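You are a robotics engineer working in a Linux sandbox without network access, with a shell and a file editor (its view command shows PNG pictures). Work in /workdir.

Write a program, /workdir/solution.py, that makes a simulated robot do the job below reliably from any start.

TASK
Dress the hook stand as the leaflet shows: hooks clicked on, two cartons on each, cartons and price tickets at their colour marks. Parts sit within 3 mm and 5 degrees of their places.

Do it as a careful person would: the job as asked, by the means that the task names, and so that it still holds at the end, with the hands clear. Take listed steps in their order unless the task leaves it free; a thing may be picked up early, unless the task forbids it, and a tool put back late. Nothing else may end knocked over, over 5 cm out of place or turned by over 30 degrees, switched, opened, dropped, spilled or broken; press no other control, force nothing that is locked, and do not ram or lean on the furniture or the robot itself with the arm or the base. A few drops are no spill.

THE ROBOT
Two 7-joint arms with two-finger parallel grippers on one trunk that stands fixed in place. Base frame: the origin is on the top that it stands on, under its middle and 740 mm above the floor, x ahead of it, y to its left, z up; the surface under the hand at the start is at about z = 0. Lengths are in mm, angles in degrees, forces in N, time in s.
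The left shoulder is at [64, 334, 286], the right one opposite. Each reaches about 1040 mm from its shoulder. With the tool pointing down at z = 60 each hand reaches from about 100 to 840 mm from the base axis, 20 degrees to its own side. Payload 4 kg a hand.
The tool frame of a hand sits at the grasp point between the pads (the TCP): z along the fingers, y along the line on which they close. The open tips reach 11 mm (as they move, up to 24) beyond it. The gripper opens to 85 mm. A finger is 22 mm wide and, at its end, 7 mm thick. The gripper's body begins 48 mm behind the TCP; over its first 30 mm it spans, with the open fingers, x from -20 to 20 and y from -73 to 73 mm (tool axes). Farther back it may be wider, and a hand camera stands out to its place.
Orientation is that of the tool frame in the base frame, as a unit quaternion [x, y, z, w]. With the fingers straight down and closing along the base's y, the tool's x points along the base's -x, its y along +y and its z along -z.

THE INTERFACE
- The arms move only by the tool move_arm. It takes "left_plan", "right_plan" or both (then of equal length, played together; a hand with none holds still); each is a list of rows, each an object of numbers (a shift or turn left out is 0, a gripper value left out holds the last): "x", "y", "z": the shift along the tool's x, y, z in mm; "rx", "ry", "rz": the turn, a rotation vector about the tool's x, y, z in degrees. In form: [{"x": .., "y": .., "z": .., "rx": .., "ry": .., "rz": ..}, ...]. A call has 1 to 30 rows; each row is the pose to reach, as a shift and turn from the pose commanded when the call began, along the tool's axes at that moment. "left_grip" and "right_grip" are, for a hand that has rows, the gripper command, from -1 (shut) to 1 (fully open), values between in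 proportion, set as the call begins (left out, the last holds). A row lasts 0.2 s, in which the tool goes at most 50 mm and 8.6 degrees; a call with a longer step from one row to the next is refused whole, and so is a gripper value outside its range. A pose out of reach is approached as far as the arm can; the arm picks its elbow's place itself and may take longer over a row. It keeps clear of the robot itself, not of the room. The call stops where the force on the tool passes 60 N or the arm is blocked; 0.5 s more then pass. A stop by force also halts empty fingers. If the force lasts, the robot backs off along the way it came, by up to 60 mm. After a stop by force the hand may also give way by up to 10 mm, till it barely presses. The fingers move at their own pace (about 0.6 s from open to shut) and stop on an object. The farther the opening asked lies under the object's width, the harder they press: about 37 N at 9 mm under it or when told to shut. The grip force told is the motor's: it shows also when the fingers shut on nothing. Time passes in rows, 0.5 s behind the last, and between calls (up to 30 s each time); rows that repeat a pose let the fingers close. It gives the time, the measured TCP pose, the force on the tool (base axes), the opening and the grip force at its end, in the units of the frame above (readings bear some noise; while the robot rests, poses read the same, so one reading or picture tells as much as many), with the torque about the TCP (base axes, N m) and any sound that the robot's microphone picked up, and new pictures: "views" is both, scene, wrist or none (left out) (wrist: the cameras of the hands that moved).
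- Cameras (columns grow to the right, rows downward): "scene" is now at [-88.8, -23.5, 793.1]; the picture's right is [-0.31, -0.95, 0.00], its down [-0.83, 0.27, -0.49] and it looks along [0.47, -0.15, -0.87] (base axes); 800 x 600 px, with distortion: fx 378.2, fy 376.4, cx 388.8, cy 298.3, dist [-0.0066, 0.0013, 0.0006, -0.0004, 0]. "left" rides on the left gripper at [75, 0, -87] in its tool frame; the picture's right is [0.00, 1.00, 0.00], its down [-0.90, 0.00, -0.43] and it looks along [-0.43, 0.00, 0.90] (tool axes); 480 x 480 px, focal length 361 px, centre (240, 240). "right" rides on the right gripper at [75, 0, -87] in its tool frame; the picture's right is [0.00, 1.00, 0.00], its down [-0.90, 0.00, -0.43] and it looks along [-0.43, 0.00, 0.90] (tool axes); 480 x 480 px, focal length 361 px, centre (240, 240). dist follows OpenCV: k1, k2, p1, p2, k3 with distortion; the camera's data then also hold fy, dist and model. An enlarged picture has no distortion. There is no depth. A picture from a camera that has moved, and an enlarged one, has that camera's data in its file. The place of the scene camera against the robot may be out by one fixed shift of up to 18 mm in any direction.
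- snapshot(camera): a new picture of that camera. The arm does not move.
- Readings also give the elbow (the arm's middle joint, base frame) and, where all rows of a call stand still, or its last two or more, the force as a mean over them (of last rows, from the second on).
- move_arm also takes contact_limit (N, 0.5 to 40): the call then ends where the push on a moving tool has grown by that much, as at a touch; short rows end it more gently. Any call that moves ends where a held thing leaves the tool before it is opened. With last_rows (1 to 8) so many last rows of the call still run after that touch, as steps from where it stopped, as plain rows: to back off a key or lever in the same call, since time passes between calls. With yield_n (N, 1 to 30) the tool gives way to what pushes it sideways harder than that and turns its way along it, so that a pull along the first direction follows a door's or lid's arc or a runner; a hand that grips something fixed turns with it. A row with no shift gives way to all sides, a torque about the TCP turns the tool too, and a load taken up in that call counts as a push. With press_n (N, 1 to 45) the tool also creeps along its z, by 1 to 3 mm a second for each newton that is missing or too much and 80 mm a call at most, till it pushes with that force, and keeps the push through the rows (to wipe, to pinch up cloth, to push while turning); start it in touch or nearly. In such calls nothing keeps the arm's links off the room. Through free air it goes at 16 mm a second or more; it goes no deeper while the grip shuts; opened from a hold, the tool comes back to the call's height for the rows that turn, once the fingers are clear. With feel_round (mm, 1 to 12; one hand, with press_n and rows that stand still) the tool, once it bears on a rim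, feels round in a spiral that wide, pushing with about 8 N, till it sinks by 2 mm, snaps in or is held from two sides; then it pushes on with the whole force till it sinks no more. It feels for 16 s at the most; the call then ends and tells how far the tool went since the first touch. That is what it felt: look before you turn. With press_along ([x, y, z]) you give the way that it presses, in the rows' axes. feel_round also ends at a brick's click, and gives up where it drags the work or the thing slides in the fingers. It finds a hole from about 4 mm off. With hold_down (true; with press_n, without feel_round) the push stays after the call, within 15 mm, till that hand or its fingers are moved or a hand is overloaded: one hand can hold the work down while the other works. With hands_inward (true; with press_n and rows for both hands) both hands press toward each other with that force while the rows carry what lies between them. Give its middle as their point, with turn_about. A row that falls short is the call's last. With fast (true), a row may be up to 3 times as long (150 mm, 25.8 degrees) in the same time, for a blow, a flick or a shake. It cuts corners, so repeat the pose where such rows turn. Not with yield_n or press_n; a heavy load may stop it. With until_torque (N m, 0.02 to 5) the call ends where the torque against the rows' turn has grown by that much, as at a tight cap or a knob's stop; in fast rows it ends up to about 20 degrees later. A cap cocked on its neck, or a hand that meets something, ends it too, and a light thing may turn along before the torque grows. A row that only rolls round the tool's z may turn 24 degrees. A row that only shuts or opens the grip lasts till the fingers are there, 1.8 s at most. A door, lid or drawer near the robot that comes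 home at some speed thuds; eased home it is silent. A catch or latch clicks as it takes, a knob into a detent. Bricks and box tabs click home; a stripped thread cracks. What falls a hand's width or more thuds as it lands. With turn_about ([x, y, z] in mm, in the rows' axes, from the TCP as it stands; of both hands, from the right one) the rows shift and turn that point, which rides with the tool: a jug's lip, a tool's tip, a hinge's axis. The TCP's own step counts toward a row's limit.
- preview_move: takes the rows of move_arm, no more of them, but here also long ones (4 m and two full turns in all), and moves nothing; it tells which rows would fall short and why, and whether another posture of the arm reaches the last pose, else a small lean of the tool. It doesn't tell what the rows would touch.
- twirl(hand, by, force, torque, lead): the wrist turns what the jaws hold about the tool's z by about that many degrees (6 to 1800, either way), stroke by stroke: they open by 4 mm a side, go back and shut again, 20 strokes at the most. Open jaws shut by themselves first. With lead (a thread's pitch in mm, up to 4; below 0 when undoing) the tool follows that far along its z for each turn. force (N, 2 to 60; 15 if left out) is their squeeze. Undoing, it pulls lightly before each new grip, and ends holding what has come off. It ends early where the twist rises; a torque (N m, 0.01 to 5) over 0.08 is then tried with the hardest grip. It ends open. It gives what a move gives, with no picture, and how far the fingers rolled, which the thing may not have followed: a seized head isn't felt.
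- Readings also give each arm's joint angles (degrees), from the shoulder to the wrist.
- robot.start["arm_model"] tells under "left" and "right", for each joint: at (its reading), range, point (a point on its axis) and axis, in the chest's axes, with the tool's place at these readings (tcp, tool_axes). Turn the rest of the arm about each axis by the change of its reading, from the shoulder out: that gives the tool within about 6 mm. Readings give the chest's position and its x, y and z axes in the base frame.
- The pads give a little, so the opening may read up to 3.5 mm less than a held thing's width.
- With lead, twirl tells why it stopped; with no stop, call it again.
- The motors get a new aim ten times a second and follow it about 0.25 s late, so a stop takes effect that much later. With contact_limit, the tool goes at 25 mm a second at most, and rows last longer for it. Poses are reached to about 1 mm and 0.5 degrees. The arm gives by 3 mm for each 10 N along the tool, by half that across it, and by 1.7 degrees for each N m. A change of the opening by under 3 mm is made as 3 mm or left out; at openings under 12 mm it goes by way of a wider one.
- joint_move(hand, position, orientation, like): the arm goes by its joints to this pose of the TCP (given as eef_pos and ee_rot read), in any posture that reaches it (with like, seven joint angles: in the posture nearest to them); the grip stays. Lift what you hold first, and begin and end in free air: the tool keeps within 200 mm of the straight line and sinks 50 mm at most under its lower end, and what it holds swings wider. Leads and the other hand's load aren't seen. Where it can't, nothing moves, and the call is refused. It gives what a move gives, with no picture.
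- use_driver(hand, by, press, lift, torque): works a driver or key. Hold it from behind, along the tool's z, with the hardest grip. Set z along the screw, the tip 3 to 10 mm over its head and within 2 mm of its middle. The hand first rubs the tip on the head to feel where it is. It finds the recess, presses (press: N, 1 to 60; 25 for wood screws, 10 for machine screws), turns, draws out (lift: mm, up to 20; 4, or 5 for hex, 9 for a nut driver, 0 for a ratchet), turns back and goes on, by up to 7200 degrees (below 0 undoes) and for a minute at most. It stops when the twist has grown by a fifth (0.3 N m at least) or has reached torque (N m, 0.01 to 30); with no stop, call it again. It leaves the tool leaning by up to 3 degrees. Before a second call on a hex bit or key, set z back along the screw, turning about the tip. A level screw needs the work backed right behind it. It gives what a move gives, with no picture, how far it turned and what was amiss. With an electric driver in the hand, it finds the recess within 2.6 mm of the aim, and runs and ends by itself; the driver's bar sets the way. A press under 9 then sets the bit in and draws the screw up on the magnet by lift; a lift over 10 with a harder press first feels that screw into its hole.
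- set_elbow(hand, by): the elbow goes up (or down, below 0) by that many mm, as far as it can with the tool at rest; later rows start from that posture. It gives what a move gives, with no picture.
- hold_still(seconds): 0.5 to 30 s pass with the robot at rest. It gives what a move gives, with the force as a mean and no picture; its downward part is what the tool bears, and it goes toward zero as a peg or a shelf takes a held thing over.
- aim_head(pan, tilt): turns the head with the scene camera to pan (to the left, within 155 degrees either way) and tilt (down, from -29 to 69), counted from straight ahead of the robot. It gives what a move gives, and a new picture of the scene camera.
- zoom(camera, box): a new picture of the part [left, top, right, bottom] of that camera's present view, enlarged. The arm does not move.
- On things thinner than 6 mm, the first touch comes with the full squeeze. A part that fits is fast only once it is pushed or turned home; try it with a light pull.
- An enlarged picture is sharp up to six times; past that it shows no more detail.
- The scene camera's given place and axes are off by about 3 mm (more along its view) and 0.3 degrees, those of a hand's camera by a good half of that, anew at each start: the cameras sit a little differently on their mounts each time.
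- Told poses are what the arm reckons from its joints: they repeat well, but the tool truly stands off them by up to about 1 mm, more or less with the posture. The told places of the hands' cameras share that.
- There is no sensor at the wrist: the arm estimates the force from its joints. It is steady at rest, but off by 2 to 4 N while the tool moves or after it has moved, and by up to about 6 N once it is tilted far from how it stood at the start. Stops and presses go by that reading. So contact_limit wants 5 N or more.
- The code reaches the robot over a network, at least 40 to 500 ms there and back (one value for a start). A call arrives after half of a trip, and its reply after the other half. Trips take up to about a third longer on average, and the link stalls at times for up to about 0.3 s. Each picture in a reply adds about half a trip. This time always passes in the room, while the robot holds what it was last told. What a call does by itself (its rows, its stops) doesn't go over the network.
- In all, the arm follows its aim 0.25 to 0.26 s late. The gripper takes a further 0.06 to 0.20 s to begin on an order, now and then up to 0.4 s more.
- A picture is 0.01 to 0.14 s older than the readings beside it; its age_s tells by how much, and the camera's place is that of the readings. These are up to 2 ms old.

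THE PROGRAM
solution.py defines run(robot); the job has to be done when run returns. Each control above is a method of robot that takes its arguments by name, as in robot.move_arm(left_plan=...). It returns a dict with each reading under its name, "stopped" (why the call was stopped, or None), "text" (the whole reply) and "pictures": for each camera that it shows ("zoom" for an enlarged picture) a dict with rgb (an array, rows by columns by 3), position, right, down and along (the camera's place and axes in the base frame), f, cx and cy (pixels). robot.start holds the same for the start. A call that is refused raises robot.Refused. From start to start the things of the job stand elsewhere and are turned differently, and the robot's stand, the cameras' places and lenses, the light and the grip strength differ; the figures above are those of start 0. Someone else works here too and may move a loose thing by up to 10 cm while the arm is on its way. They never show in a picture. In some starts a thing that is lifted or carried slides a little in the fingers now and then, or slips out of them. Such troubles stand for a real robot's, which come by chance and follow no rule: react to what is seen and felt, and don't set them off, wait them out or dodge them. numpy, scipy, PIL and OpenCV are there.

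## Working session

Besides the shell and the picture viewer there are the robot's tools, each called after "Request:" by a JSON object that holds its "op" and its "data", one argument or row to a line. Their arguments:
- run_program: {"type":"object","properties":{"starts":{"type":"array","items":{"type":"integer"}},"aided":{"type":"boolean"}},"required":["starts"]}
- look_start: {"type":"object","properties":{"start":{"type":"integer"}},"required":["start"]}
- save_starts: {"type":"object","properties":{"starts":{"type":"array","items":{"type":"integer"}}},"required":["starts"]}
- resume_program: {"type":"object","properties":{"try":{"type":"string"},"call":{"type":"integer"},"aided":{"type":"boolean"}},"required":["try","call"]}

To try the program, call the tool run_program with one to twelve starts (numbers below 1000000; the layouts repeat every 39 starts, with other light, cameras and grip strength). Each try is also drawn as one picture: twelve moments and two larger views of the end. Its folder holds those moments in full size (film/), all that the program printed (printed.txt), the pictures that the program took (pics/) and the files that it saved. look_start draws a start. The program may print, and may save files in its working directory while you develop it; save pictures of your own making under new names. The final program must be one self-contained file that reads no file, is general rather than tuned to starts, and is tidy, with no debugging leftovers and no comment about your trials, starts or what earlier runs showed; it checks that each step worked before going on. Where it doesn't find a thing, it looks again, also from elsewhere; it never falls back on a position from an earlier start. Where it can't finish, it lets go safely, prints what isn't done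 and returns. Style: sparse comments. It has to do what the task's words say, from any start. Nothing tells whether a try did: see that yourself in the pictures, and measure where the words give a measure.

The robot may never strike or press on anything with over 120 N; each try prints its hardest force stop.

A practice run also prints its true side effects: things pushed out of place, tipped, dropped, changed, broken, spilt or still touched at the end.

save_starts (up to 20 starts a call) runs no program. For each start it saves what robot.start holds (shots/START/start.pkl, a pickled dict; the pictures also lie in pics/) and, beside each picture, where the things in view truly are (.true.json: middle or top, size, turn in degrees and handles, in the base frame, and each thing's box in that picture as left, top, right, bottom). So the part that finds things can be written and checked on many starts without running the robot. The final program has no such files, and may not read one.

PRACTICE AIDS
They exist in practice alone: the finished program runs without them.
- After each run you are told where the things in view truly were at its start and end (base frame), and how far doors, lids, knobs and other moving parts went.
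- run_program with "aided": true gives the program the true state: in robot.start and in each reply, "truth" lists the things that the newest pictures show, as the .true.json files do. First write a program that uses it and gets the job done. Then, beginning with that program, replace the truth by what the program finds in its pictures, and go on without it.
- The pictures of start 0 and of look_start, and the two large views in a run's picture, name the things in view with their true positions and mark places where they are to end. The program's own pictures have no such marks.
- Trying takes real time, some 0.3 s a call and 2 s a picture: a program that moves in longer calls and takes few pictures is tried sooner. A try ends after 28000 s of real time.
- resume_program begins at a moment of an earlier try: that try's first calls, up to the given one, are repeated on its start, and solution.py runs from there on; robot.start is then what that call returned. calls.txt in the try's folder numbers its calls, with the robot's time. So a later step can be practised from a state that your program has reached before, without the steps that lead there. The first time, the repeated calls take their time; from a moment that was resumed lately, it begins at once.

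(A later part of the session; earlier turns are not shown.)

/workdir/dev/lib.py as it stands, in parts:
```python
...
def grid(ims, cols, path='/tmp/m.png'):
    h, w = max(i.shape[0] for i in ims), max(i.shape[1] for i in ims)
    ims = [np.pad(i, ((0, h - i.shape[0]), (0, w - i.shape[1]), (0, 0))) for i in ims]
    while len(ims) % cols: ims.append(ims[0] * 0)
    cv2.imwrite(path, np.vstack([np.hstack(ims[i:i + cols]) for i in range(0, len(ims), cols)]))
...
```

```bash
cd /workdir && cat dev/lib.py; ls runs; cat runs/012_start0/trace.txt | cut -c1-200 | head -230
```

```text
"""Loads the program's parts into one namespace, and saved pictures / truth."""
import glob, json, pickle, sys, os
import numpy as np, cv2
def source():
    return '\n\n'.join(open(f).read() for f in sorted(glob.glob('/workdir/src/*.py')))
for _f in sorted(glob.glob('/workdir/src/*.py')):
    exec(compile(open(_f).read(), _f, 'exec'), globals())
def picture(path):
    path = path[:-4] if path.endswith('.png') else path
    c = json.load(open(path + '.json'))
    for k in ('position', 'right', 'down', 'along'): c[k] = np.array(c[k], float)
    c['rgb'] = cv2.imread(path + '.png')[:, :, ::-1].copy()
    return c
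def start(n): return pickle.load(open(f'/workdir/shots/{n}/start.pkl', 'rb'))
NAMES = {'plaster': 'red', 'floss': 'green', 'bud': 'blue', 'hair tie': 'yellow'}
def truth_pose(t):
    c = t['centre']
    if 'hook' in t['name'] and 'stand' not in t['name']:
        return 'hook', 'metal', pose(c[0], c[1], 0.6, t['yaw'] - 90) @ pose(-40, 0, 0, pitch=5)
    for k in ('carton', 'ticket'):
        if t['name'].endswith(k):
            return k, NAMES[t['name'][:-len(k) - 1]], pose(c[0], c[1], t['foot_top_z'][0], t['yaw'] - 90)
    if 'hook stand' in t['name']:
        return 'stand', 'dark', pose(c[0], c[1], 0, t['yaw'] - 90) @ pose(-50)
    return t['name'], None, pose(*c, t['yaw'])
def truth(n):
    seen = {}
    for f in glob.glob(f'/workdir/shots/{n}/pics/*.true.json'):
        for t in json.load(open(f))['things']: seen[(t['name'], tuple(t['centre']))] = t
    return [truth_pose(t) for t in seen.values()]
def draw(view, items, k=2, rot=False, blocks=None):
    """items: (shape, X, bgr)"""
    im = cv2.resize(np.clip(view.rgb[:, :, ::-1], 0, 255).astype(np.uint8), None, fx=k, fy=k, interpolation=cv2.INTER_CUBIC)
    for shape, X, col in items:
        e = view.edges(shape, X, 'metal', 1, blocks or NOTHING)
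        if e is None: continue
        for (u, v), o in zip(view.project(e[0])[0] * k, e[5]):
            cv2.circle(im, (int((u - .5) * 16), int((v - .5) * 16)), 14 if o else 8, col, -1, cv2.LINE_AA, 4)
    return im[::-1, ::-1].copy() if rot else im
def classes(view):
    col = dict(table=(120, 160, 180), metal=(255, 255, 255), red=(0, 0, 255), green=(0, 200, 0), blue=(255, 80, 0), yellow=(0, 230, 255))
    return np.clip(sum(view.paint(k)[..., None] * np.array(c) for k, c in col.items()), 0, 255).astype(np.uint8)
def grid(ims, cols, path='/tmp/m.png'):
    h, w = max(i.shape[0] for i in ims), max(i.shape[1] for i in ims)
    ims = [np.pad(i, ((0, h - i.shape[0]), (0, w - i.shape[1]), (0, 0))) for i in ims]
    while len(ims) % cols: ims.append(ims[0] * 0)
    cv2.imwrite(path, np.vstack([np.hstack(ims[i:i + cols]) for i in range(0, len(ims), cols)]))
def six(X):
    return np.round([*X[:3, 3], *Rotation.from_matrix(X[:3, :3]).as_euler('ZYX', degrees=True)], 1).tolist()
np.set_printoptions(suppress=True, linewidth=200)
def replies(run):
    out = []
    with open(f'/workdir/runs/{run}/replies.pkl', 'rb') as f:
        while True:
            try: name, args, r = pickle.load(f)
            except EOFError: return out
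            for p in (r.get('pictures') or {}).values(): p['rgb'] = cv2.imdecode(p['rgb'], 1)
            out.append((name, args, r))
class Fake:
    class Refused(Exception): pass
    class End(BaseException): pass
    def __init__(s, run, upto=10**9):
        s.log = replies(run); s.start = s.log[0][2]; s.i = 0; s.upto = upto
    def __getattr__(s, name):
        def call(**args):
            s.i += 1
            if s.i >= min(len(s.log), s.upto + 1): raise Fake.End('end of record')
            n, a, r = s.log[s.i]
            if n != name: raise Fake.End(f'call {s.i}: recorded {n}, now {name}')
            if 'refused' in r: raise Fake.Refused(r['refused'])
            return r
        return call
def views_of(run, side):
    R = Fake(run); arm = Arm(R, side); out = []
    for i, (name, a, r) in enumerate(R.log[1:], 1):
        if side in (r.get('pictures') or {}) and side + '_eef_pos' in r:
            arm.note(r); v = arm.develop(); v.n = i; v.tool = arm.tool; out.append(v)
    return R, arm, out

NOTES = False
def note(*a):
    if NOTES: print(*a)
002_start1
003_start0
005_start0
006_start0
007_start0
008_start0
009_start0
010_start0
011_start0
011_start12
011_start13
011_start19
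011_start20
011_start4
012_start0
[  2   16.4] travel [388.3, -421.4, 331.3, -64.7, 4.6, 179.8] [0.4 0.3] [-26.   7.  -9.  94.  -2.  82. -47.] sag 13
[  3   19.1] travel [465.0, -300.2, 332.1, -0.0, 4.3, 179.7] [0.8 0.3] [-14.  19. -26.  82.   8.  86. -12.] sag 48
[  4   21.8] travel [387.9, -181.1, 331.8, 65.1, 4.1, 179.9] [1.4 0.3] [ -8.  14. -44.  90.  12.  83.  28.] sag 62
[  4   21.8] calibrate [255.0, -301.7, -0.0, 0.0, -0.0, -0.0] [9.500e-01 1.403e+03 9.700e-01] ['red', 'green', 'blue', 'yellow'] [42. 42. 42. 42.] [42. 42. 42. 42.]
[  4   21.8]   found 284 metal [206.3, -530.4, 0.1, -14.8, 5.1, 0.4] [  0.77 271.     0.55]
[  4   21.8]   found 284 metal [372.7, -536.9, 0.5, -0.2, 5.2, 0.4] [  0.83 337.     0.55]
[  4   21.8]   found 168 green [232.6, -51.8, 7.6, 158.2, -0.1, -0.3] [  0.94 105.     0.75]
[  4   21.8]   found 284 metal [325.2, -71.6, -0.1, 6.4, 4.9, -0.3] [  0.79 423.     0.59]
[  5   27.3] travel [101.6, -486.2, 312.1, -40.8, 4.4, 180.0] [1. 0.] [-58. -18.   8. 120.   5.  82.  25.] sag 33
[  5   27.3] hunt [   0. -400.   20.] 4
[  6   34.6] travel [103.5, -137.1, 329.9, 139.7, -35.4, -179.9] [2.5 0.2] [  1. -13. -17. 124. -33.  91. 129.] sag 33
[  6   34.6]   found 168 blue [132.1, -11.7, 8.0, 158.8, -0.0, -0.0] [ 0.98 48.    0.95]
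[  6   34.6] hunt [ 40. -80.  20.] 5
[  7   41.8] travel [235.3, -606.6, 327.1, -57.9, -35.4, 179.7] [2.5 0.3] [-70. -21.  -8. 129.  -8.  37.   8.] sag 29
[  7   41.8]   found 372 red [432.6, -699.2, -0.3, 57.8, -0.1, -0.1] [  0.9 104.    1. ]
[  7   41.8]   found 372 green [390.6, -616.6, -0.6, 23.6, -0.6, -0.1] [ 0.98 97.    0.92]
[  7   41.8]   found 372 blue [354.2, -727.5, -0.3, 68.2, 0.0, 0.2] [ 0.84 95.    0.91]
[  7   41.8]   found 372 yellow [284.1, -621.6, -0.1, -9.3, 0.0, -0.6] [ 1.   78.    0.98]
[  7   41.8]   found 284 metal [148.6, -624.3, 0.5, 7.5, 5.0, -0.2] [  0.88 136.     0.99]
[  7   41.8] hunt [ 280. -680.   20.] 10
[  8   48.5] travel [371.2, -4.7, 330.3, 99.1, -35.6, 179.7] [2.2 0.3] [ -5.  14. -35. 100. -30.  59.  84.] sag 51
[  8   48.5]   found 372 red [293.9, 145.0, -0.5, 130.2, -0.3, 0.1] [ 1.   89.    0.98]
[  8   48.5]   found 168 red [164.4, -25.7, 6.8, 159.0, -1.5, 0.2] [ 0.96 93.    0.89]
[  8   48.5]   found 372 green [437.3, -4.4, -0.2, 48.4, -0.0, 0.0] [ 1.   48.    0.99]
[  8   48.5]   found 372 blue [355.6, 78.1, -0.1, 111.0, 0.3, -0.0] [ 0.85 48.    0.92]
[  8   48.5]   found 372 yellow [313.4, 247.2, -0.6, 138.0, -0.1, -0.2] [  0.98 102.     1.  ]
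[  8   48.5] hunt [360.  80.  20.] 15
[ 10   59.4] travel [-113.5, -583.0, 410.4, 152.6, -15.6, 179.8] [2. 0.] [-96.  -1.  13.  91.  16.  93. -98.] sag 8
[ 10   59.4] hunt [ -80. -600.   20.] 15
[ 11   62.1] travel [-70.8, -800.3, 409.0, -147.8, -15.6, -180.0] [1.2 0.2] [-96.  16.   3.  71.  11.  83. -49.] sag 2
[ 11   62.1] hunt [ -40. -780.   20.] 15
[ 13   71.6] travel [97.0, 9.1, 338.6, 155.4, -55.7, -179.8] [5.1 0.3] [  1.  22. -53. 110. -38.  75. 118.] sag 107
[ 14   73.7] hunt [-100.  100.   20.] 15
[ 16   85.1] travel [-111.9, -519.4, 410.8, 146.4, -15.5, -179.9] [2.4 0. ] [ -74.  -11.   31.   98.   20.   96. -108.] sag 53
[ 16   85.1] hunt [ -80. -540.   20.] 15
[ 17   91.6] travel [425.3, -847.4, 337.9, -11.4, -15.5, 179.8] [2.9 0.1] [-59.  38.   4.  48. -14.  84.  50.] sag 2
[ 17   91.6] hunt [ 400. -840.   20.] 15
[ 18   94.6] travel [98.0, -836.5, 373.1, -54.3, 4.6, -179.8] [1.1 0.2] [-76.  31.  18.  53.  -7. 101.  37.] sag 27
[ 18   94.6] hunt [   0. -700.   20.] 15
[ 19   97.5] travel [-124.5, -775.6, 372.1, -112.5, 4.3, -179.8] [0.  0.2] [-95.  28.  34.  60. -14.  99.  11.] sag 55
[ 19   97.5] hunt [ -60. -620.   20.] 15
[ 19   97.5] ===== hook at the red mark
[ 19   97.5] take metal [325.2, -71.6, -0.1, 6.4, 4.9, -0.3] worth 24.0 lean [0.0, 20.0, 180.0] 52 None
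[ 20  104.3] travel [334.3, -69.1, 136.0, 6.4, 25.0, 179.7] [3.1 0. ] [ 10.  44. -40.  93.  11.  72. -45.] sag 127
[ 21  106.0]   part [324.2, -71.6, -0.4, 6.0, 4.9, -0.5] [  0.69 108.     0.7 ] 1.2
[ 23  112.0]   gap 30.0 [0.5 0.1]
[ 26  117.3] travel [263.8, -432.4, 242.7, -0.1, 20.2, 179.9] [1.9 0.2] [-18.   8.  -0. 114.   6.  77.  16.] sag 6
[ 26  117.3]   load [0.9, -0.3, 1.3, 0.6, 0.2, 0.2] [  0.99 134.     1.  ]
[ 26  117.3] stand [254.9, -301.1, -0.2, 0.1, -0.0, -0.0] [  0.9  191.     0.95] 0 0.0
[ 27  118.6]   load [-0.0, -0.2, 0.0, 0.2, 0.1, 0.3] [  1. 138.   1.]
[ 27  118.6] stand [254.8, -301.4, -0.3, 0.0, -0.0, 0.0] [  0.89 189.     0.95] 0 0.0
[ 27  118.6]   line up [0.1, 1.4, 0.4, 0.7, -0.0, 0.3] 2.5
[ 31  124.4] stand [254.5, -301.3, -0.4, 0.0, -0.0, 0.0] [  0.89 169.     0.95] 0 0.0
[ 31  124.4]   examine [0.6, 0.3, 1.8, -0.7, 0.0, 0.4] [  1. 124.   1.]
[ 32  126.9]   ! stopped in row 3 (right hand): the force on the tool changed by as much as was asked; the commanded pose now lies on the row's line, as far along as t ['heard: snap']
[ 32  126.9]   press [-0.1, -1.0, -0.4, -0.2, -0.1, 0.4] [-0.3  0.5  2.4] True
[ 34  128.9] stand [254.5, -301.6, -0.4, 0.1, -0.0, -0.0] [  0.9  177.     0.95] 0 0.0
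[ 34  128.9]   examine [0.0, -0.0, -0.7, -0.7, -2.9, 0.2] [  0.98 116.     1.  ]
[ 34  128.9] ===== hook at the green mark
[ 34  128.9] take metal [148.6, -624.3, 0.5, 7.5, 5.0, -0.2] worth 22.0 lean [0.0, 10.0, 180.0] 52 None
[ 35  131.6] travel [156.0, -622.3, 137.7, 7.1, 15.0, 179.6] [1.3 0.4] [-44.  19.  18. 123.  12.  44.  59.] sag 28
[ 35  131.6]   part [147.5, -624.1, 0.3, 7.3, 5.0, -0.1] [  0.75 132.     0.51] 1.2
[ 37  137.8]   gap 30.0 [1.1 0.3]
[ 40  142.7] travel [260.0, -345.5, 243.3, -0.1, 10.2, -179.7] [1.2 0.3] [-18.  -2. -13. 122.   0.  70.   4.] sag 2
[ 40  142.7]   load [1.6, -0.6, 0.0, -0.2, -0.4, 0.2] [  1. 139.   1.]
[ 40  142.7] stand [254.6, -301.7, -0.2, 0.0, 0.0, 0.0] [  0.92 212.     1.  ] 0 0.0
[ 41  144.0]   load [0.0, -0.1, -0.0, 0.1, -0.2, 0.3] [  0.97 138.     1.  ]
[ 41  144.0] stand [254.6, -301.9, -0.1, 0.1, -0.0, 0.0] [  0.96 197.     1.  ] 0 0.0
[ 41  144.0]   line up [-0.1, -1.2, 0.0, 0.2, -0.2, 0.3] 1.3
[ 45  149.7] stand [254.8, -301.8, -0.1, 0.1, -0.0, 0.0] [  0.94 171.     1.  ] 0 0.0
[ 45  149.7]   examine [0.7, -0.2, 1.8, -0.8, -0.1, -0.1] [  0.97 124.     1.  ]
[ 46  152.2]   ! stopped in row 3 (right hand): the force on the tool changed by as much as was asked; the commanded pose now lies on the row's line, as far along as t ['heard: snap']
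[ 46  152.2]   press [-0.4, -0.5, 0.1, 0.2, -0.1, -0.1] [-0.1 -0.2  4.4] True
[ 48  154.4] stand [255.0, -301.6, 0.1, 0.1, -0.1, 0.0] [  0.93 189.     0.99] 0 0.0
[ 48  154.4]   examine [0.0, 0.1, -0.2, -0.4, -2.8, 0.1] [  0.92 116.     1.  ]
[ 48  154.4] ===== hook at the blue mark
[ 48  154.4] take metal [372.7, -536.9, 0.5, -0.2, 5.2, 0.4] worth 17.1 lean [0.0, 40.0, 180.0] 52 None
[ 49  157.2] travel [390.3, -537.7, 135.5, 0.2, 45.2, -179.3] [0.9 0. ] [-23.  53.  -3.  73.  16.  97.  15.] sag 16
[ 49  157.2]   part [373.1, -536.5, 0.5, -1.0, 5.1, 0.2] [ 0.7  60.    0.28] 0.8
[ 51  163.7]   gap 30.0 [0.8 0.2]
[ 54  168.4] travel [267.0, -259.8, 238.7, 0.3, 40.1, -180.0] [2.5 0.1] [  0.  24. -13. 105.  -4.  91. -12.] sag 34
[ 54  168.4]   load [-0.1, -1.0, -0.3, 0.9, -0.4, -0.1] [  0.98 128.     1.  ]
[ 54  168.4] stand [255.5, -301.8, 0.3, 0.1, 0.0, -0.0] [  0.94 157.     1.  ] 0 0.0
[ 55  169.9]   load [-0.1, -0.1, -0.0, 0.1, 0.0, 0.0] [  0.98 128.     1.  ]
[ 55  169.9] stand [255.2, -301.5, 0.2, 0.0, 0.0, -0.0] [  0.95 131.     1.  ] 0 0.0
[ 55  169.9]   line up [1.4, -0.6, 0.1, 0.1, -0.3, -0.1] 1.6
[ 59  175.3] stand [255.1, -301.6, 0.2, 0.0, 0.0, -0.0] [  0.94 175.     1.  ] 0 0.0
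[ 59  175.3]   examine [0.2, 0.0, 1.1, 0.3, -0.4, -0.1] [  1. 120.   1.]
[ 60  177.8]   ! stopped in row 3 (right hand): the force on the tool changed by as much as was asked; the commanded pose now lies on the row's line, as far along as t ['heard: snap']
[ 60  177.8]   press [-0.1, -0.6, 0.4, -0.1, 0.2, 0.2] [-1.1  1.7  2.3] True
[ 62  179.8] stand [255.1, -301.6, 0.1, 0.0, -0.0, -0.0] [  0.94 197.     0.99] 0 0.0
[ 62  179.8]   examine [0.1, -0.2, -0.1, 0.4, -0.9, -0.1] [  0.97 116.     1.  ]
[ 62  179.8] ===== hook at the yellow mark
[ 62  179.8] take metal [205.9, -530.3, -0.1, -14.9, 5.1, 0.4] worth 2.0 lean [-90.0, 8.0, 180.0] 36.3 [189.2, -740.0, 0.6, 0.0, 5.0, -0.0]
[ 63  184.2] travel [207.6, -535.2, 141.3, -105.9, 8.5, 174.8] [1.4 0.2] [-38.  15.  23. 128. -11.  49. -36.] sag 31
[ 63  184.2]   part [206.5, -529.9, -0.5, -14.8, 5.1, 0.4] [  0.81 161.     0.73] 0.9
[ 65  190.2]   gap 14.8 [1.4 0.4]
[ 68  194.1] travel [193.6, -744.5, 158.6, -90.5, 8.1, 175.4] [2.1 0.5] [-56.  33.  23.  93. -10.  66.  -8.] sag 53
[ 68  194.1]   load [-0.9, -0.1, 1.4, 0.1, -0.5, -0.2] [  0.8  148.     0.36]
[ 73  200.9] ===== hook at the yellow mark
[ 73  200.9] take metal [190.2, -740.2, 0.4, 1.5, 5.2, 0.0] worth 23.0 lean [0.0, 15.0, 180.0] 52 None
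[ 74  204.3] travel [200.0, -739.0, 137.2, 1.6, 20.1, -179.6] [1.2 0.3] [-55.  34.   6.  96.  16.  61.  52.] sag 10
[ 74  204.3]   part [189.5, -740.3, 0.1, 0.1, 5.1, 0.1] [  0.76 120.     0.45] 2.2
[ 76  210.2]   gap 30.0 [0.5 0.4]
[ 79  216.2] travel [258.2, -172.8, 243.8, 0.4, 14.9, -179.9] [3.2 0.4] [ -2.   9. -36. 113.  -3.  72. -32.] sag 40
[ 79  216.2]   load [2.0, -1.0, 0.1, 0.5, -0.8, 0.1] [  0.99 138.     1.  ]
[ 79  216.2] stand [254.8, -301.9, -0.1, 0.0, -0.0, 0.0] [  0.88 173.     0.95] 0 0.0
[ 79  216.2]   found 168 yellow [196.3, -36.7, 8.1, 158.5, -0.0, -0.1] [ 0.89 54.    1.  ]
[ 80  217.4]   load [0.2, -0.1, 0.0, 0.1, -0.2, 0.2] [  0.97 138.     1.  ]
[ 80  217.4] stand [255.0, -301.8, -0.4, 0.1, -0.0, 0.0] [  0.88 160.     0.96] 0 0.0
[ 80  217.4]   line up [1.0, -0.6, -0.6, -0.1, -0.3, -0.0] 1.3
[ 84  223.0] stand [254.8, -301.6, -0.5, 0.0, -0.0, 0.0] [  0.86 152.     0.94] 0 0.0
[ 84  223.0]   examine [0.5, -0.3, 1.7, 1.3, -0.2, -0.1] [  0.96 122.     0.76]
[ 85  225.5]   ! stopped in row 3 (right hand): the force on the tool changed by as much as was asked; the commanded pose now lies on the row's line, as far along as t ['heard: snap']
[ 85  225.5]   press [0.5, -1.4, -0.5, -0.3, 0.2, -0.0] [-0.5 -0.5  2.7] True
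[ 87  227.5] stand [254.8, -301.6, -0.6, 0.0, -0.1, 0.0] [  0.87 156.     0.95] 0 0.0
[ 87  227.5]   examine [0.3, -0.3, 0.0, 1.2, -2.1, -0.3] [  0.97 116.     0.84]
[ 87  227.5] ===== back red carton
[ 87  227.5] take red [293.9, 145.0, -0.5, 130.2, -0.3, 0.1] worth 24.0 lean [0.0, 20.0, 180.0] 76 None
[ 88  232.0] travel [289.7, 146.9, 131.2, 130.5, 19.8, -179.7] [2.3 0.2] [ 51.  56. -49.  71.  51.  88.  28.] sag 149
[ 89  233.9]   part [294.5, 145.1, -0.9, 129.4, 0.1, 0.1] [  1.   135.     0.95] 1.1
[ 91  239.1]   gap 51.2 [0.6 0.2]
[ 94  245.8] travel [360.4, -431.5, 267.0, 0.2, 19.6, 179.8] [1.2 0.4] [ 2. 18. 22. 97. -0. 85. 20.] sag 32
[ 94  245.8]   load [-0.3, -1.5, -2.2, -0.1, -3.2, -0.2] [  0.94 109.     0.9 ]
[ 94  245.8] stand [255.0, -301.6, -0.0, 0.1, -0.0, -0.0] [  0.98 162.     1.  ] 40 40.0
[ 95  247.8]   load [0.4, -0.7, 0.3, 0.2, 0.2, -0.4] [  0.83 109.     0.89]
[ 95  247.8] stand [255.0, -301.6, 0.2, 0.1, -0.0, -0.0] [  0.92 105.     1.  ] 28 28.0
[ 95  247.8]   line up [-0.9, 0.7, 0.6, 0.0, 0.5, -0.2] 1.4
[ 96  251.8]   load [-0.1, -0.1, 0.1, 0.1, 0.0, -0.1] [  0.77 110.     0.8 ]
[ 96  251.8] stand [254.9, -301.5, -0.0, -0.0, -0.0, -0.0] [ 0.88 76.    0.96] 13 13.0
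[ 96  251.8]   line up [0.1, -1.4, -0.1, 0.2, 0.0, -0.4] 1.4
[ 99  256.4] stand [254.8, -301.5, 0.1, -0.0, 0.0, -0.0] [  0.84 132.     0.94] 0 0.0
[ 99  256.4]   examine [1.2, 0.5, -2.5, -0.5, 1.1, 0.2] [  0.84 133.     0.64]
[ 99  256.4] ===== back green carton
[ 99  256.4] take green [438.0, -5.1, -0.4, 48.6, -0.1, 0.0] worth 23.0 lean [0.0, 25.0, 180.0] 76 None
[100  259.8] travel [441.2, -1.6, 132.6, 48.5, 25.0, -179.8] [0.8 0.2] [42. 54.  1. 57.  2. 93.  6.] sag 5
[100  259.8]   part [436.4, -4.8, -0.7, 48.0, -0.1, -0.0] [  0.99 126.     0.82] 1.9
[102  265.1]   gap 50.8 [2.2 0.3]
[105  270.3] travel [361.4, -346.7, 265.9, 0.4, 24.9, -179.6] [3.1 0.4] [11. 21. 19. 95. -3. 90.  9.] sag 29
[105  270.3]   load [-2.0, -2.3, -1.5, 0.2, -2.9, -0.7] [  0.82 112.     0.81]
[105  270.3] stand [255.1, -301.7, -0.0, 0.0, -0.0, -0.0] [  0.96 190.     0.99] 52 52.0
[106  272.3]   load [0.1, -0.1, 0.0, 0.1, -0.1, -0.0] [  0.81 113.     0.82]
[106  272.3] stand [255.0, -301.4, -0.1, 0.0, -0.0, 0.0] [  0.89 121.     1.  ] 42 42.0
[106  272.3]   line up [-0.3, -0.1, -0.2, 0.1, -0.0, -0.0] 0.5
[107  276.2]   load [-8.1, 1.3, 1.0, 0.2, 6.1, 0.9] [  0.75 105.     0.8 ]
[107  276.2] stand [254.8, -298.2, -0.1, -0.0, -0.0, 0.0] [ 0.97 36.    1.  ] 0 0.0
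[107  276.2]   line up [-7.1, -1.6, 1.7, 0.4, 6.0, 0.9] 7.9
[108  277.4]   load [-0.4, 0.1, -0.0, -0.0, 0.4, 0.1] [  0.74 105.     0.75]
[108  277.4] stand [254.9, -301.6, 0.0, 0.1, 0.0, -0.0] [ 1. 34.  1.] 18 18.0
[108  277.4]   line up [-0.7, 3.2, -0.0, -0.2, 0.7, 0.2] 3.3
[109  279.0]   load [-0.0, 0.0, -0.2, -0.0, -0.6, 0.0] [  0.7  105.     0.73]
[109  279.0] stand [254.7, -301.5, 0.1, 0.1, -0.0, 0.0] [ 1. 34.  1.] 29 29.0
[109  279.0]   line up [-0.1, 0.5, -0.6, -0.2, -0.5, 0.0] 1.3
[112  284.0] stand [254.9, -301.7, 0.1, 0.1, -0.0, -0.0] [  0.85 116.     1.  ] 21 21.0
[112  284.0]   examine [2.4, 0.2, -4.6, -1.2, -1.8, 0.2] [  0.83 126.     0.69]
[112  284.0] ===== back blue carton
[112  284.0] take blue [356.1, 78.2, -0.6, 111.2, 0.2, 0.0] worth 24.0 lean [0.0, 20.0, 180.0] 76 None
[113  288.2] travel [351.9, 81.4, 132.3, 111.5, 20.4, -179.9] [2.9 0.3] [ 57.  46. -13.  74.  24.  77.  36.] sag 43
[113  288.2]   part [355.7, 78.6, -0.7, 111.0, 0.0, -0.0] [  1.   134.     0.89] 0.7
[115  293.4]   gap 52.8 [2.3 0.2]
[118  299.5] travel [359.5, -259.5, 266.6, 0.2, 19.8, -179.8] [1.7 0.2] [20. 17. 14. 98. -6. 86. -5.] sag 17
[118  299.5]   load [-1.5, -0.9, -1.0, -0.0, -1.2, 0.2] [  0.82 116.     0.92]
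[118  299.5] stand [254.8, -301.6, 0.0, 0.0, -0.0, 0.0] [  0.91 216.     0.98] 55 55.0
[119  301.6]   load [-0.0, 0.1, -0.1, -0.1, -0.1, 0.1] [  0.95 116.     0.92]
[119  301.6] stand [255.2, -301.6, 0.1, 0.0, -0.0, 0.0] [  0.89 122.     0.98] 42 42.0
[119  301.6]   line up [-1.1, -0.1, 0.2, -0.3, -0.0, -0.1] 1.3
[120  305.6]   load [-0.2, -0.0, 0.0, -0.1, 0.2, 0.0] [  0.8  117.     0.89]
[120  305.6] stand [255.0, -301.5, 0.2, 0.0, -0.0, -0.0] [ 1. 35.  1.] 19 19.0
[120  305.6]   line up [0.7, 0.1, 0.4, 0.2, 0.2, -0.0] 1.2
[123  310.4] stand [254.8, -301.6, 0.2, 0.1, -0.0, -0.0] [  0.95 120.     0.99] 21 21.0
[123  310.4]   examine [4.6, 0.1, -0.7, -0.3, -1.1, 0.2] [  0.92 124.     0.86]
[123  310.4] ===== back yellow carton
[123  310.4] take yellow [313.4, 247.2, -0.6, 138.0, -0.1, -0.2] worth 23.0 lean [0.0, 25.0, 180.0] 76 None
[124  315.3] travel [308.2, 249.4, 132.5, 137.8, 25.1, 179.9] [2.  0.1] [ 73.  64. -14.  37.  33.  94.  55.] sag 33
[124  315.3]   part [313.7, 246.9, -0.8, 137.2, 0.1, 0.1] [  0.99 126.     1.  ] 0.9
[126  320.5]   gap 52.4 [2.3 0.3]
[129  327.3] travel [360.4, -172.1, 267.4, -0.2, 25.2, 179.9] [0.5 0.2] [ 27.  24.  10.  89. -11.  92. -15.] sag 16
[129  327.3]   load [-0.7, -1.1, -0.8, 0.1, -1.3, 0.1] [  0.76 117.     0.98]
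[129  327.3] stand [255.2, -301.8, -0.1, 0.1, -0.0, 0.0] [  0.95 131.     0.97] 38 38.0
[130  329.3]   load [0.1, 0.1, -0.1, 0.0, -0.3, 0.1] [  0.93 118.     0.98]
[130  329.3] stand [255.2, -301.7, -0.0, 0.1, -0.0, 0.0] [  0.78 101.     0.96] 28 28.0
[130  329.3]   line up [-0.0, 0.2, -0.0, 0.1, -0.6, 0.4] 1.2
[131  333.4]   load [0.0, -0.1, 0.1, 0.0, 0.1, -0.0] [  0.83 118.     0.9 ]
[131  333.4] stand [254.6, -301.9, -0.1, 0.1, -0.0, 0.0] [ 0.81 63.    0.95] 0 0.0
[131  333.4]   line up [0.8, -0.1, 0.7, 0.2, 0.1, 0.0] 1.2
[134  338.0] stand [255.1, -301.8, -0.2, 0.1, -0.0, 0.0] [  0.79 114.     0.92] 0 0.0
[134  338.0]   examine [4.3, 0.3, -0.8, 0.1, -1.4, 0.2] [  0.98 126.     0.72]
[134  338.0] ===== front red carton
[134  338.0] take red [432.6, -699.2, -0.3, -122.2, 0.1, 0.1] worth 24.0 lean [0.0, 20.0, 180.0] 76 None
[135  342.6] travel [429.1, -704.1, 134.0, -122.0, 20.2, -179.6] [3.1 0.2] [-34.  48.  42.  80. -47.  80. -37.] sag 116
[136  344.3]   part [433.2, -698.8, -0.7, 56.9, -0.0, -0.1] [  0.95 135.     0.88] 1.3
[138  349.6]   gap 52.8 [0.2 0.2]
[141  355.9] travel [361.4, -430.8, 266.9, -0.4, 19.8, 179.8] [1.5 0.5] [-19.  18.  -7.  96.   6.  86.  10.] sag 18
[141  355.9]   load [-1.6, -1.6, -0.1, 0.1, -0.9, -0.2] [  0.9  118.     0.91]
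[141  355.9] stand [255.0, -301.5, 0.2, 0.0, -0.0, -0.0] [  0.97 144.     1.  ] 40 40.0
[142  357.9]   load [-0.6, 0.5, -0.6, 0.1, -0.4, 0.3] [  0.63 116.     0.92]
[142  357.9] stand [254.7, -301.8, 0.1, 0.0, -0.0, -0.0] [ 0.86 85.    1.  ] 28 28.0
[142  357.9]   line up [-1.2, 0.6, -0.8, 0.2, -0.4, 0.2] 2.1
[143  361.3]   load [0.1, -0.2, 0.0, 0.1, -0.2, -0.2] [  0.68 116.     0.9 ]
[143  361.3] stand [255.1, -301.4, 0.1, -0.0, -0.0, -0.0] [ 0.98 49.    1.  ] 28 28.0
[143  361.3]   line up [0.8, 0.1, 0.6, 0.3, -0.2, 0.2] 1.1
[146  366.4] stand [255.1, -301.4, 0.0, 0.0, -0.0, 0.0] [  0.83 117.     0.96] 31 31.0
[146  366.4]   examine [4.1, 0.5, -0.8, -0.6, -1.3, 0.1] [  0.71 124.     0.86]
[146  366.4] ===== front green carton
[146  366.4] take green [389.7, -617.6, -0.8, 24.0, -0.5, -0.1] worth 23.0 lean [0.0, 25.0, 180.0] 76 None
[147  368.5] travel [392.8, -616.1, 131.4, 24.0, 24.6, 179.9] [0.8 0. ] [-32.  39.  -7.  90.  24.  69.  37.] sag 25
[147  368.5]   part [389.3, -617.4, -0.9, 23.5, -0.1, -0.0] [  1.   124.     0.81] 0.7
[149  373.8]   gap 52.8 [0.9 0.4]
[152  378.3] travel [361.1, -345.0, 266.0, -0.3, 24.9, 179.9] [1.8 0.3] [ -9.  21. -10.  94.   3.  90.  -2.] sag 24
[152  378.3]   load [-0.7, -1.4, -0.5, 0.1, -1.1, -0.3] [  0.91 118.     0.8 ]
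[152  378.3] stand [255.1, -301.8, -0.1, 0.1, -0.0, 0.0] [  0.92 127.     1.  ] 52 52.0
[153  380.2]   load [0.2, 0.0, 0.1, 0.2, -0.2, 0.0] [  0.77 118.     0.81]
[153  380.2] stand [255.0, -301.7, -0.2, 0.0, -0.0, -0.0] [ 0.72 95.    1.  ] 42 42.0
[153  380.2]   line up [0.1, -0.5, -0.8, 0.5, -0.1, -0.3] 1.1
[154  383.1]   load [-0.1, -0.0, -0.1, 0.2, -0.1, -0.0] [  0.71 118.     0.79]
[154  383.1] stand [255.0, -301.6, 0.1, 0.0, 0.0, -0.0] [ 1. 17.  1.] 40 40.0
[154  383.1]   line up [0.4, 0.5, 0.9, 0.2, -0.4, 0.2] 1.2
[157  388.1] stand [255.0, -301.6, -0.3, 0.0, -0.0, 0.0] [ 0.96 82.    1.  ] 43 43.0
[157  388.1]   examine [4.9, -0.4, -0.4, -0.4, -1.3, 0.1] [  0.73 126.     0.8 ]
[157  388.1] ===== front blue carton
[157  388.1] take blue [354.2, -727.5, -0.4, 68.9, 0.0, -0.1] worth 23.0 lean [0.0, 25.0, 180.0] 76 None
[158  391.3] travel [355.9, -723.3, 131.5, 69.1, 25.2, 179.8] [0.4 0.2] [-43.  32.  -6. 105.  42.  43.  75.] sag 24
[158  391.3]   part [354.5, -728.4, -0.7, 69.1, -0.1, -0.1] [  1.   126.     0.92] 1.2
[160  396.5]   gap 52.0 [1.4 0.3]
[163  402.0] travel [360.5, -258.6, 266.5, 0.0, 25.3, -180.0] [0.8 0.2] [  6.  22.  -5.  93.  -3.  90. -10.] sag 15
[163  402.0]   load [-2.2, -1.2, -0.5, 0.0, -1.1, 0.0] [  0.79 118.     0.93]
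[163  402.0] stand [254.6, -301.5, -0.1, -0.0, 0.0, -0.0] [  0.95 138.     0.99] 52 52.0
[164  404.0]   load [0.5, -0.0, -0.1, -0.0, -0.7, -0.0] [  0.78 116.     0.94]
[164  404.0] stand [254.9, -301.7, 0.2, 0.1, -0.0, 0.0] [  0.92 100.     1.  ] 42 42.0
[164  404.0]   line up [1.3, -1.6, -0.4, 0.1, -0.9, -0.0] 2.2
```

View /workdir/runs/012_start0/film.png

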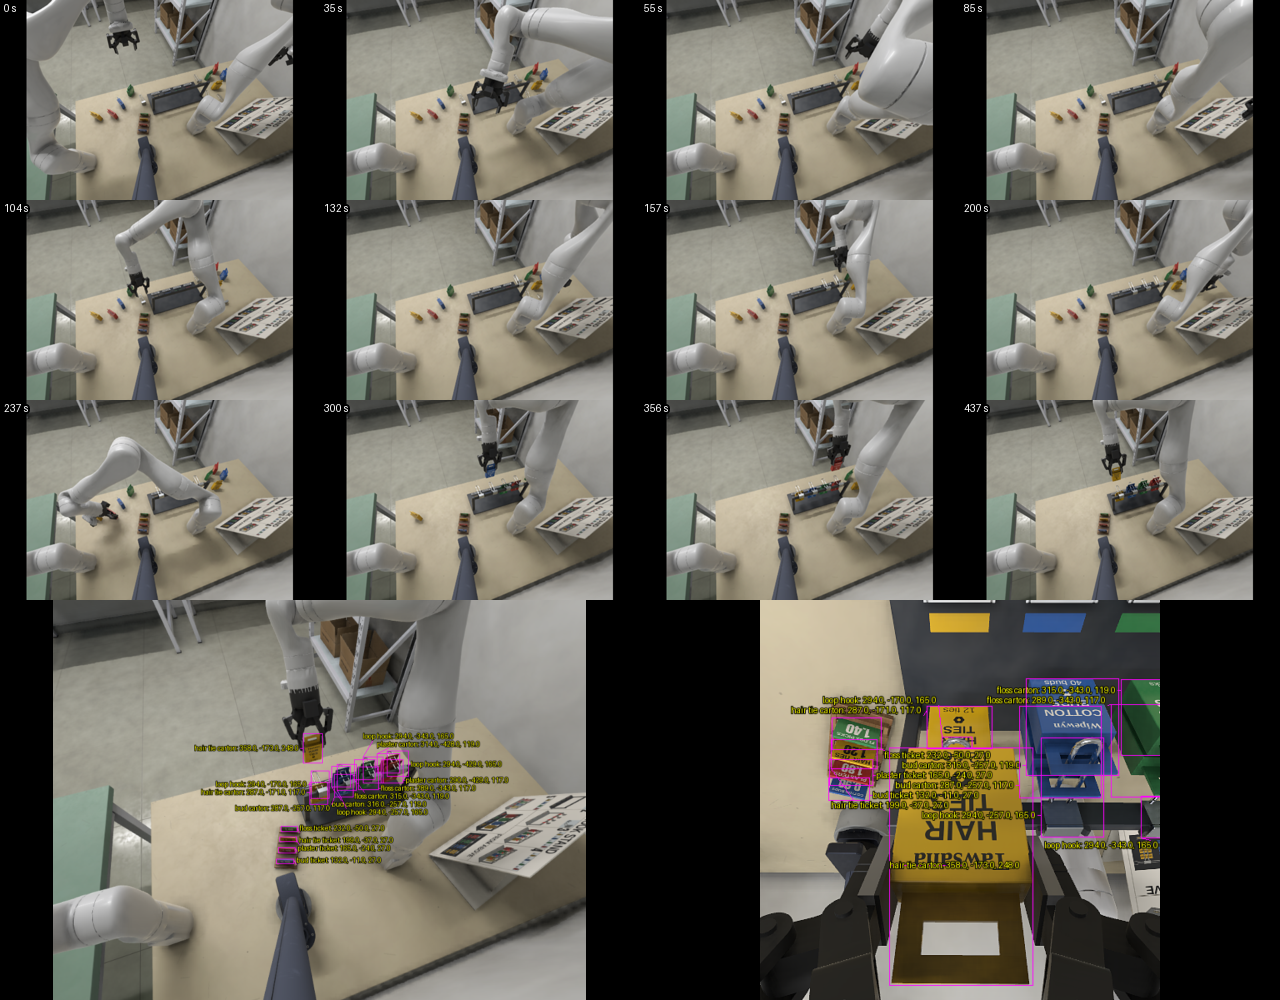

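```bash
cd /workdir && for r in runs/00[2-9]* runs/010*; do echo $r $(ls $r/pics | grep -c zoom.png); done; ls runs/002_start1/pics | head -50; ls runs/003_start0/pics | head -60; ls pics dev
```

```text
runs/002_start1 0
runs/003_start0 5
runs/005_start0 5
runs/006_start0 7
runs/007_start0 15
runs/008_start0 0
runs/009_start0 6
runs/010_start0 7
000_left.json
000_left.png
000_right.json
000_right.png
000_scene.json
000_scene.png
000_left.json
000_left.png
000_right.json
000_right.png
000_scene.json
000_scene.png
001_zoom.json
001_zoom.png
002_zoom.json
002_zoom.png
003_zoom.json
003_zoom.png
004_scene.json
004_scene.png
005_zoom.json
005_zoom.png
006_zoom.json
006_zoom.png
dev:
ba.py
base.py
build.sh
kin.py
lib.py
meas.py
mont.py
replay.py
stands.json
trace.py

pics:
```

```bash
cd /workdir && python3 -c "
import sys; sys.path.insert(0,'dev')
from lib import *
ims=[cv2.resize(cv2.imread(f),(400,300)) for f in sorted(glob.glob('runs/003_start0/pics/*zoom.png')+glob.glob('runs/005_start0/pics/*zoom.png'))]
grid(ims,4)
"
```

```text
(no output)
```

View /tmp/m.png

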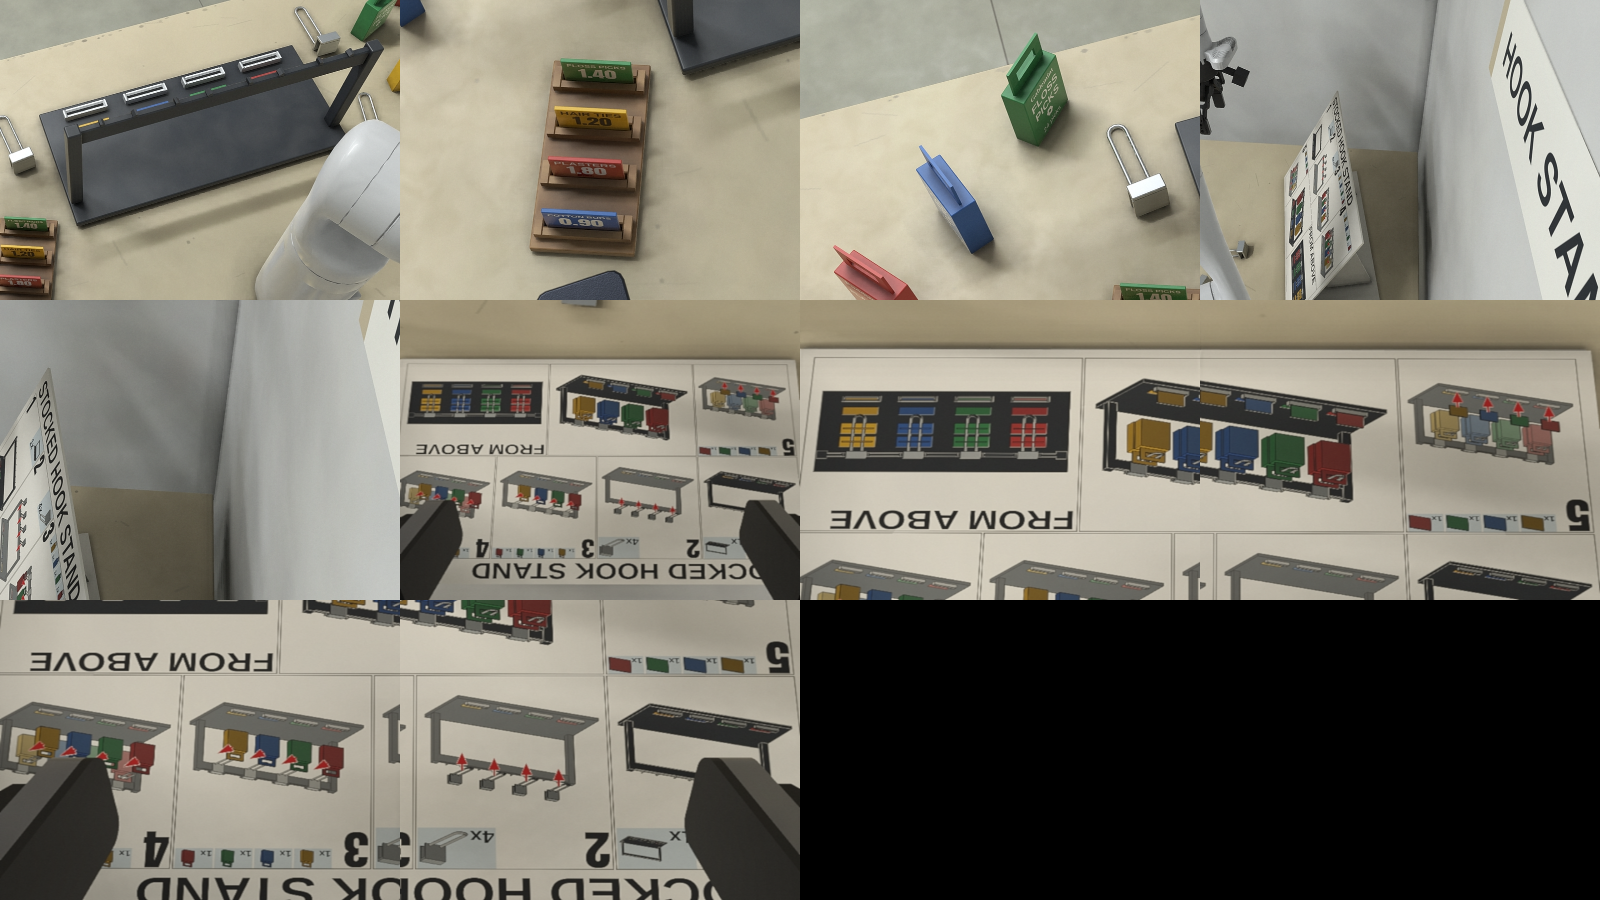

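```bash
cd /workdir && ls runs/005_start0/pics/*zoom.png; python3 -c "
import cv2,glob
f=sorted(glob.glob('runs/005_start0/pics/*zoom.png'))[1]
im=cv2.imread(f); print(im.shape)
h,w=im.shape[:2]
c=im[int(h*.25):int(h*.62),int(w*.0):int(w*.72)]
cv2.imwrite('/tmp/m.png',cv2.resize(c,None,fx=1500/c.shape[1],fy=1500/c.shape[1],interpolation=cv2.INTER_CUBIC))
"
```

```text
runs/005_start0/pics/005_zoom.png
runs/005_start0/pics/006_zoom.png
runs/005_start0/pics/007_zoom.png
runs/005_start0/pics/008_zoom.png
runs/005_start0/pics/009_zoom.png
(480, 480, 3)
```

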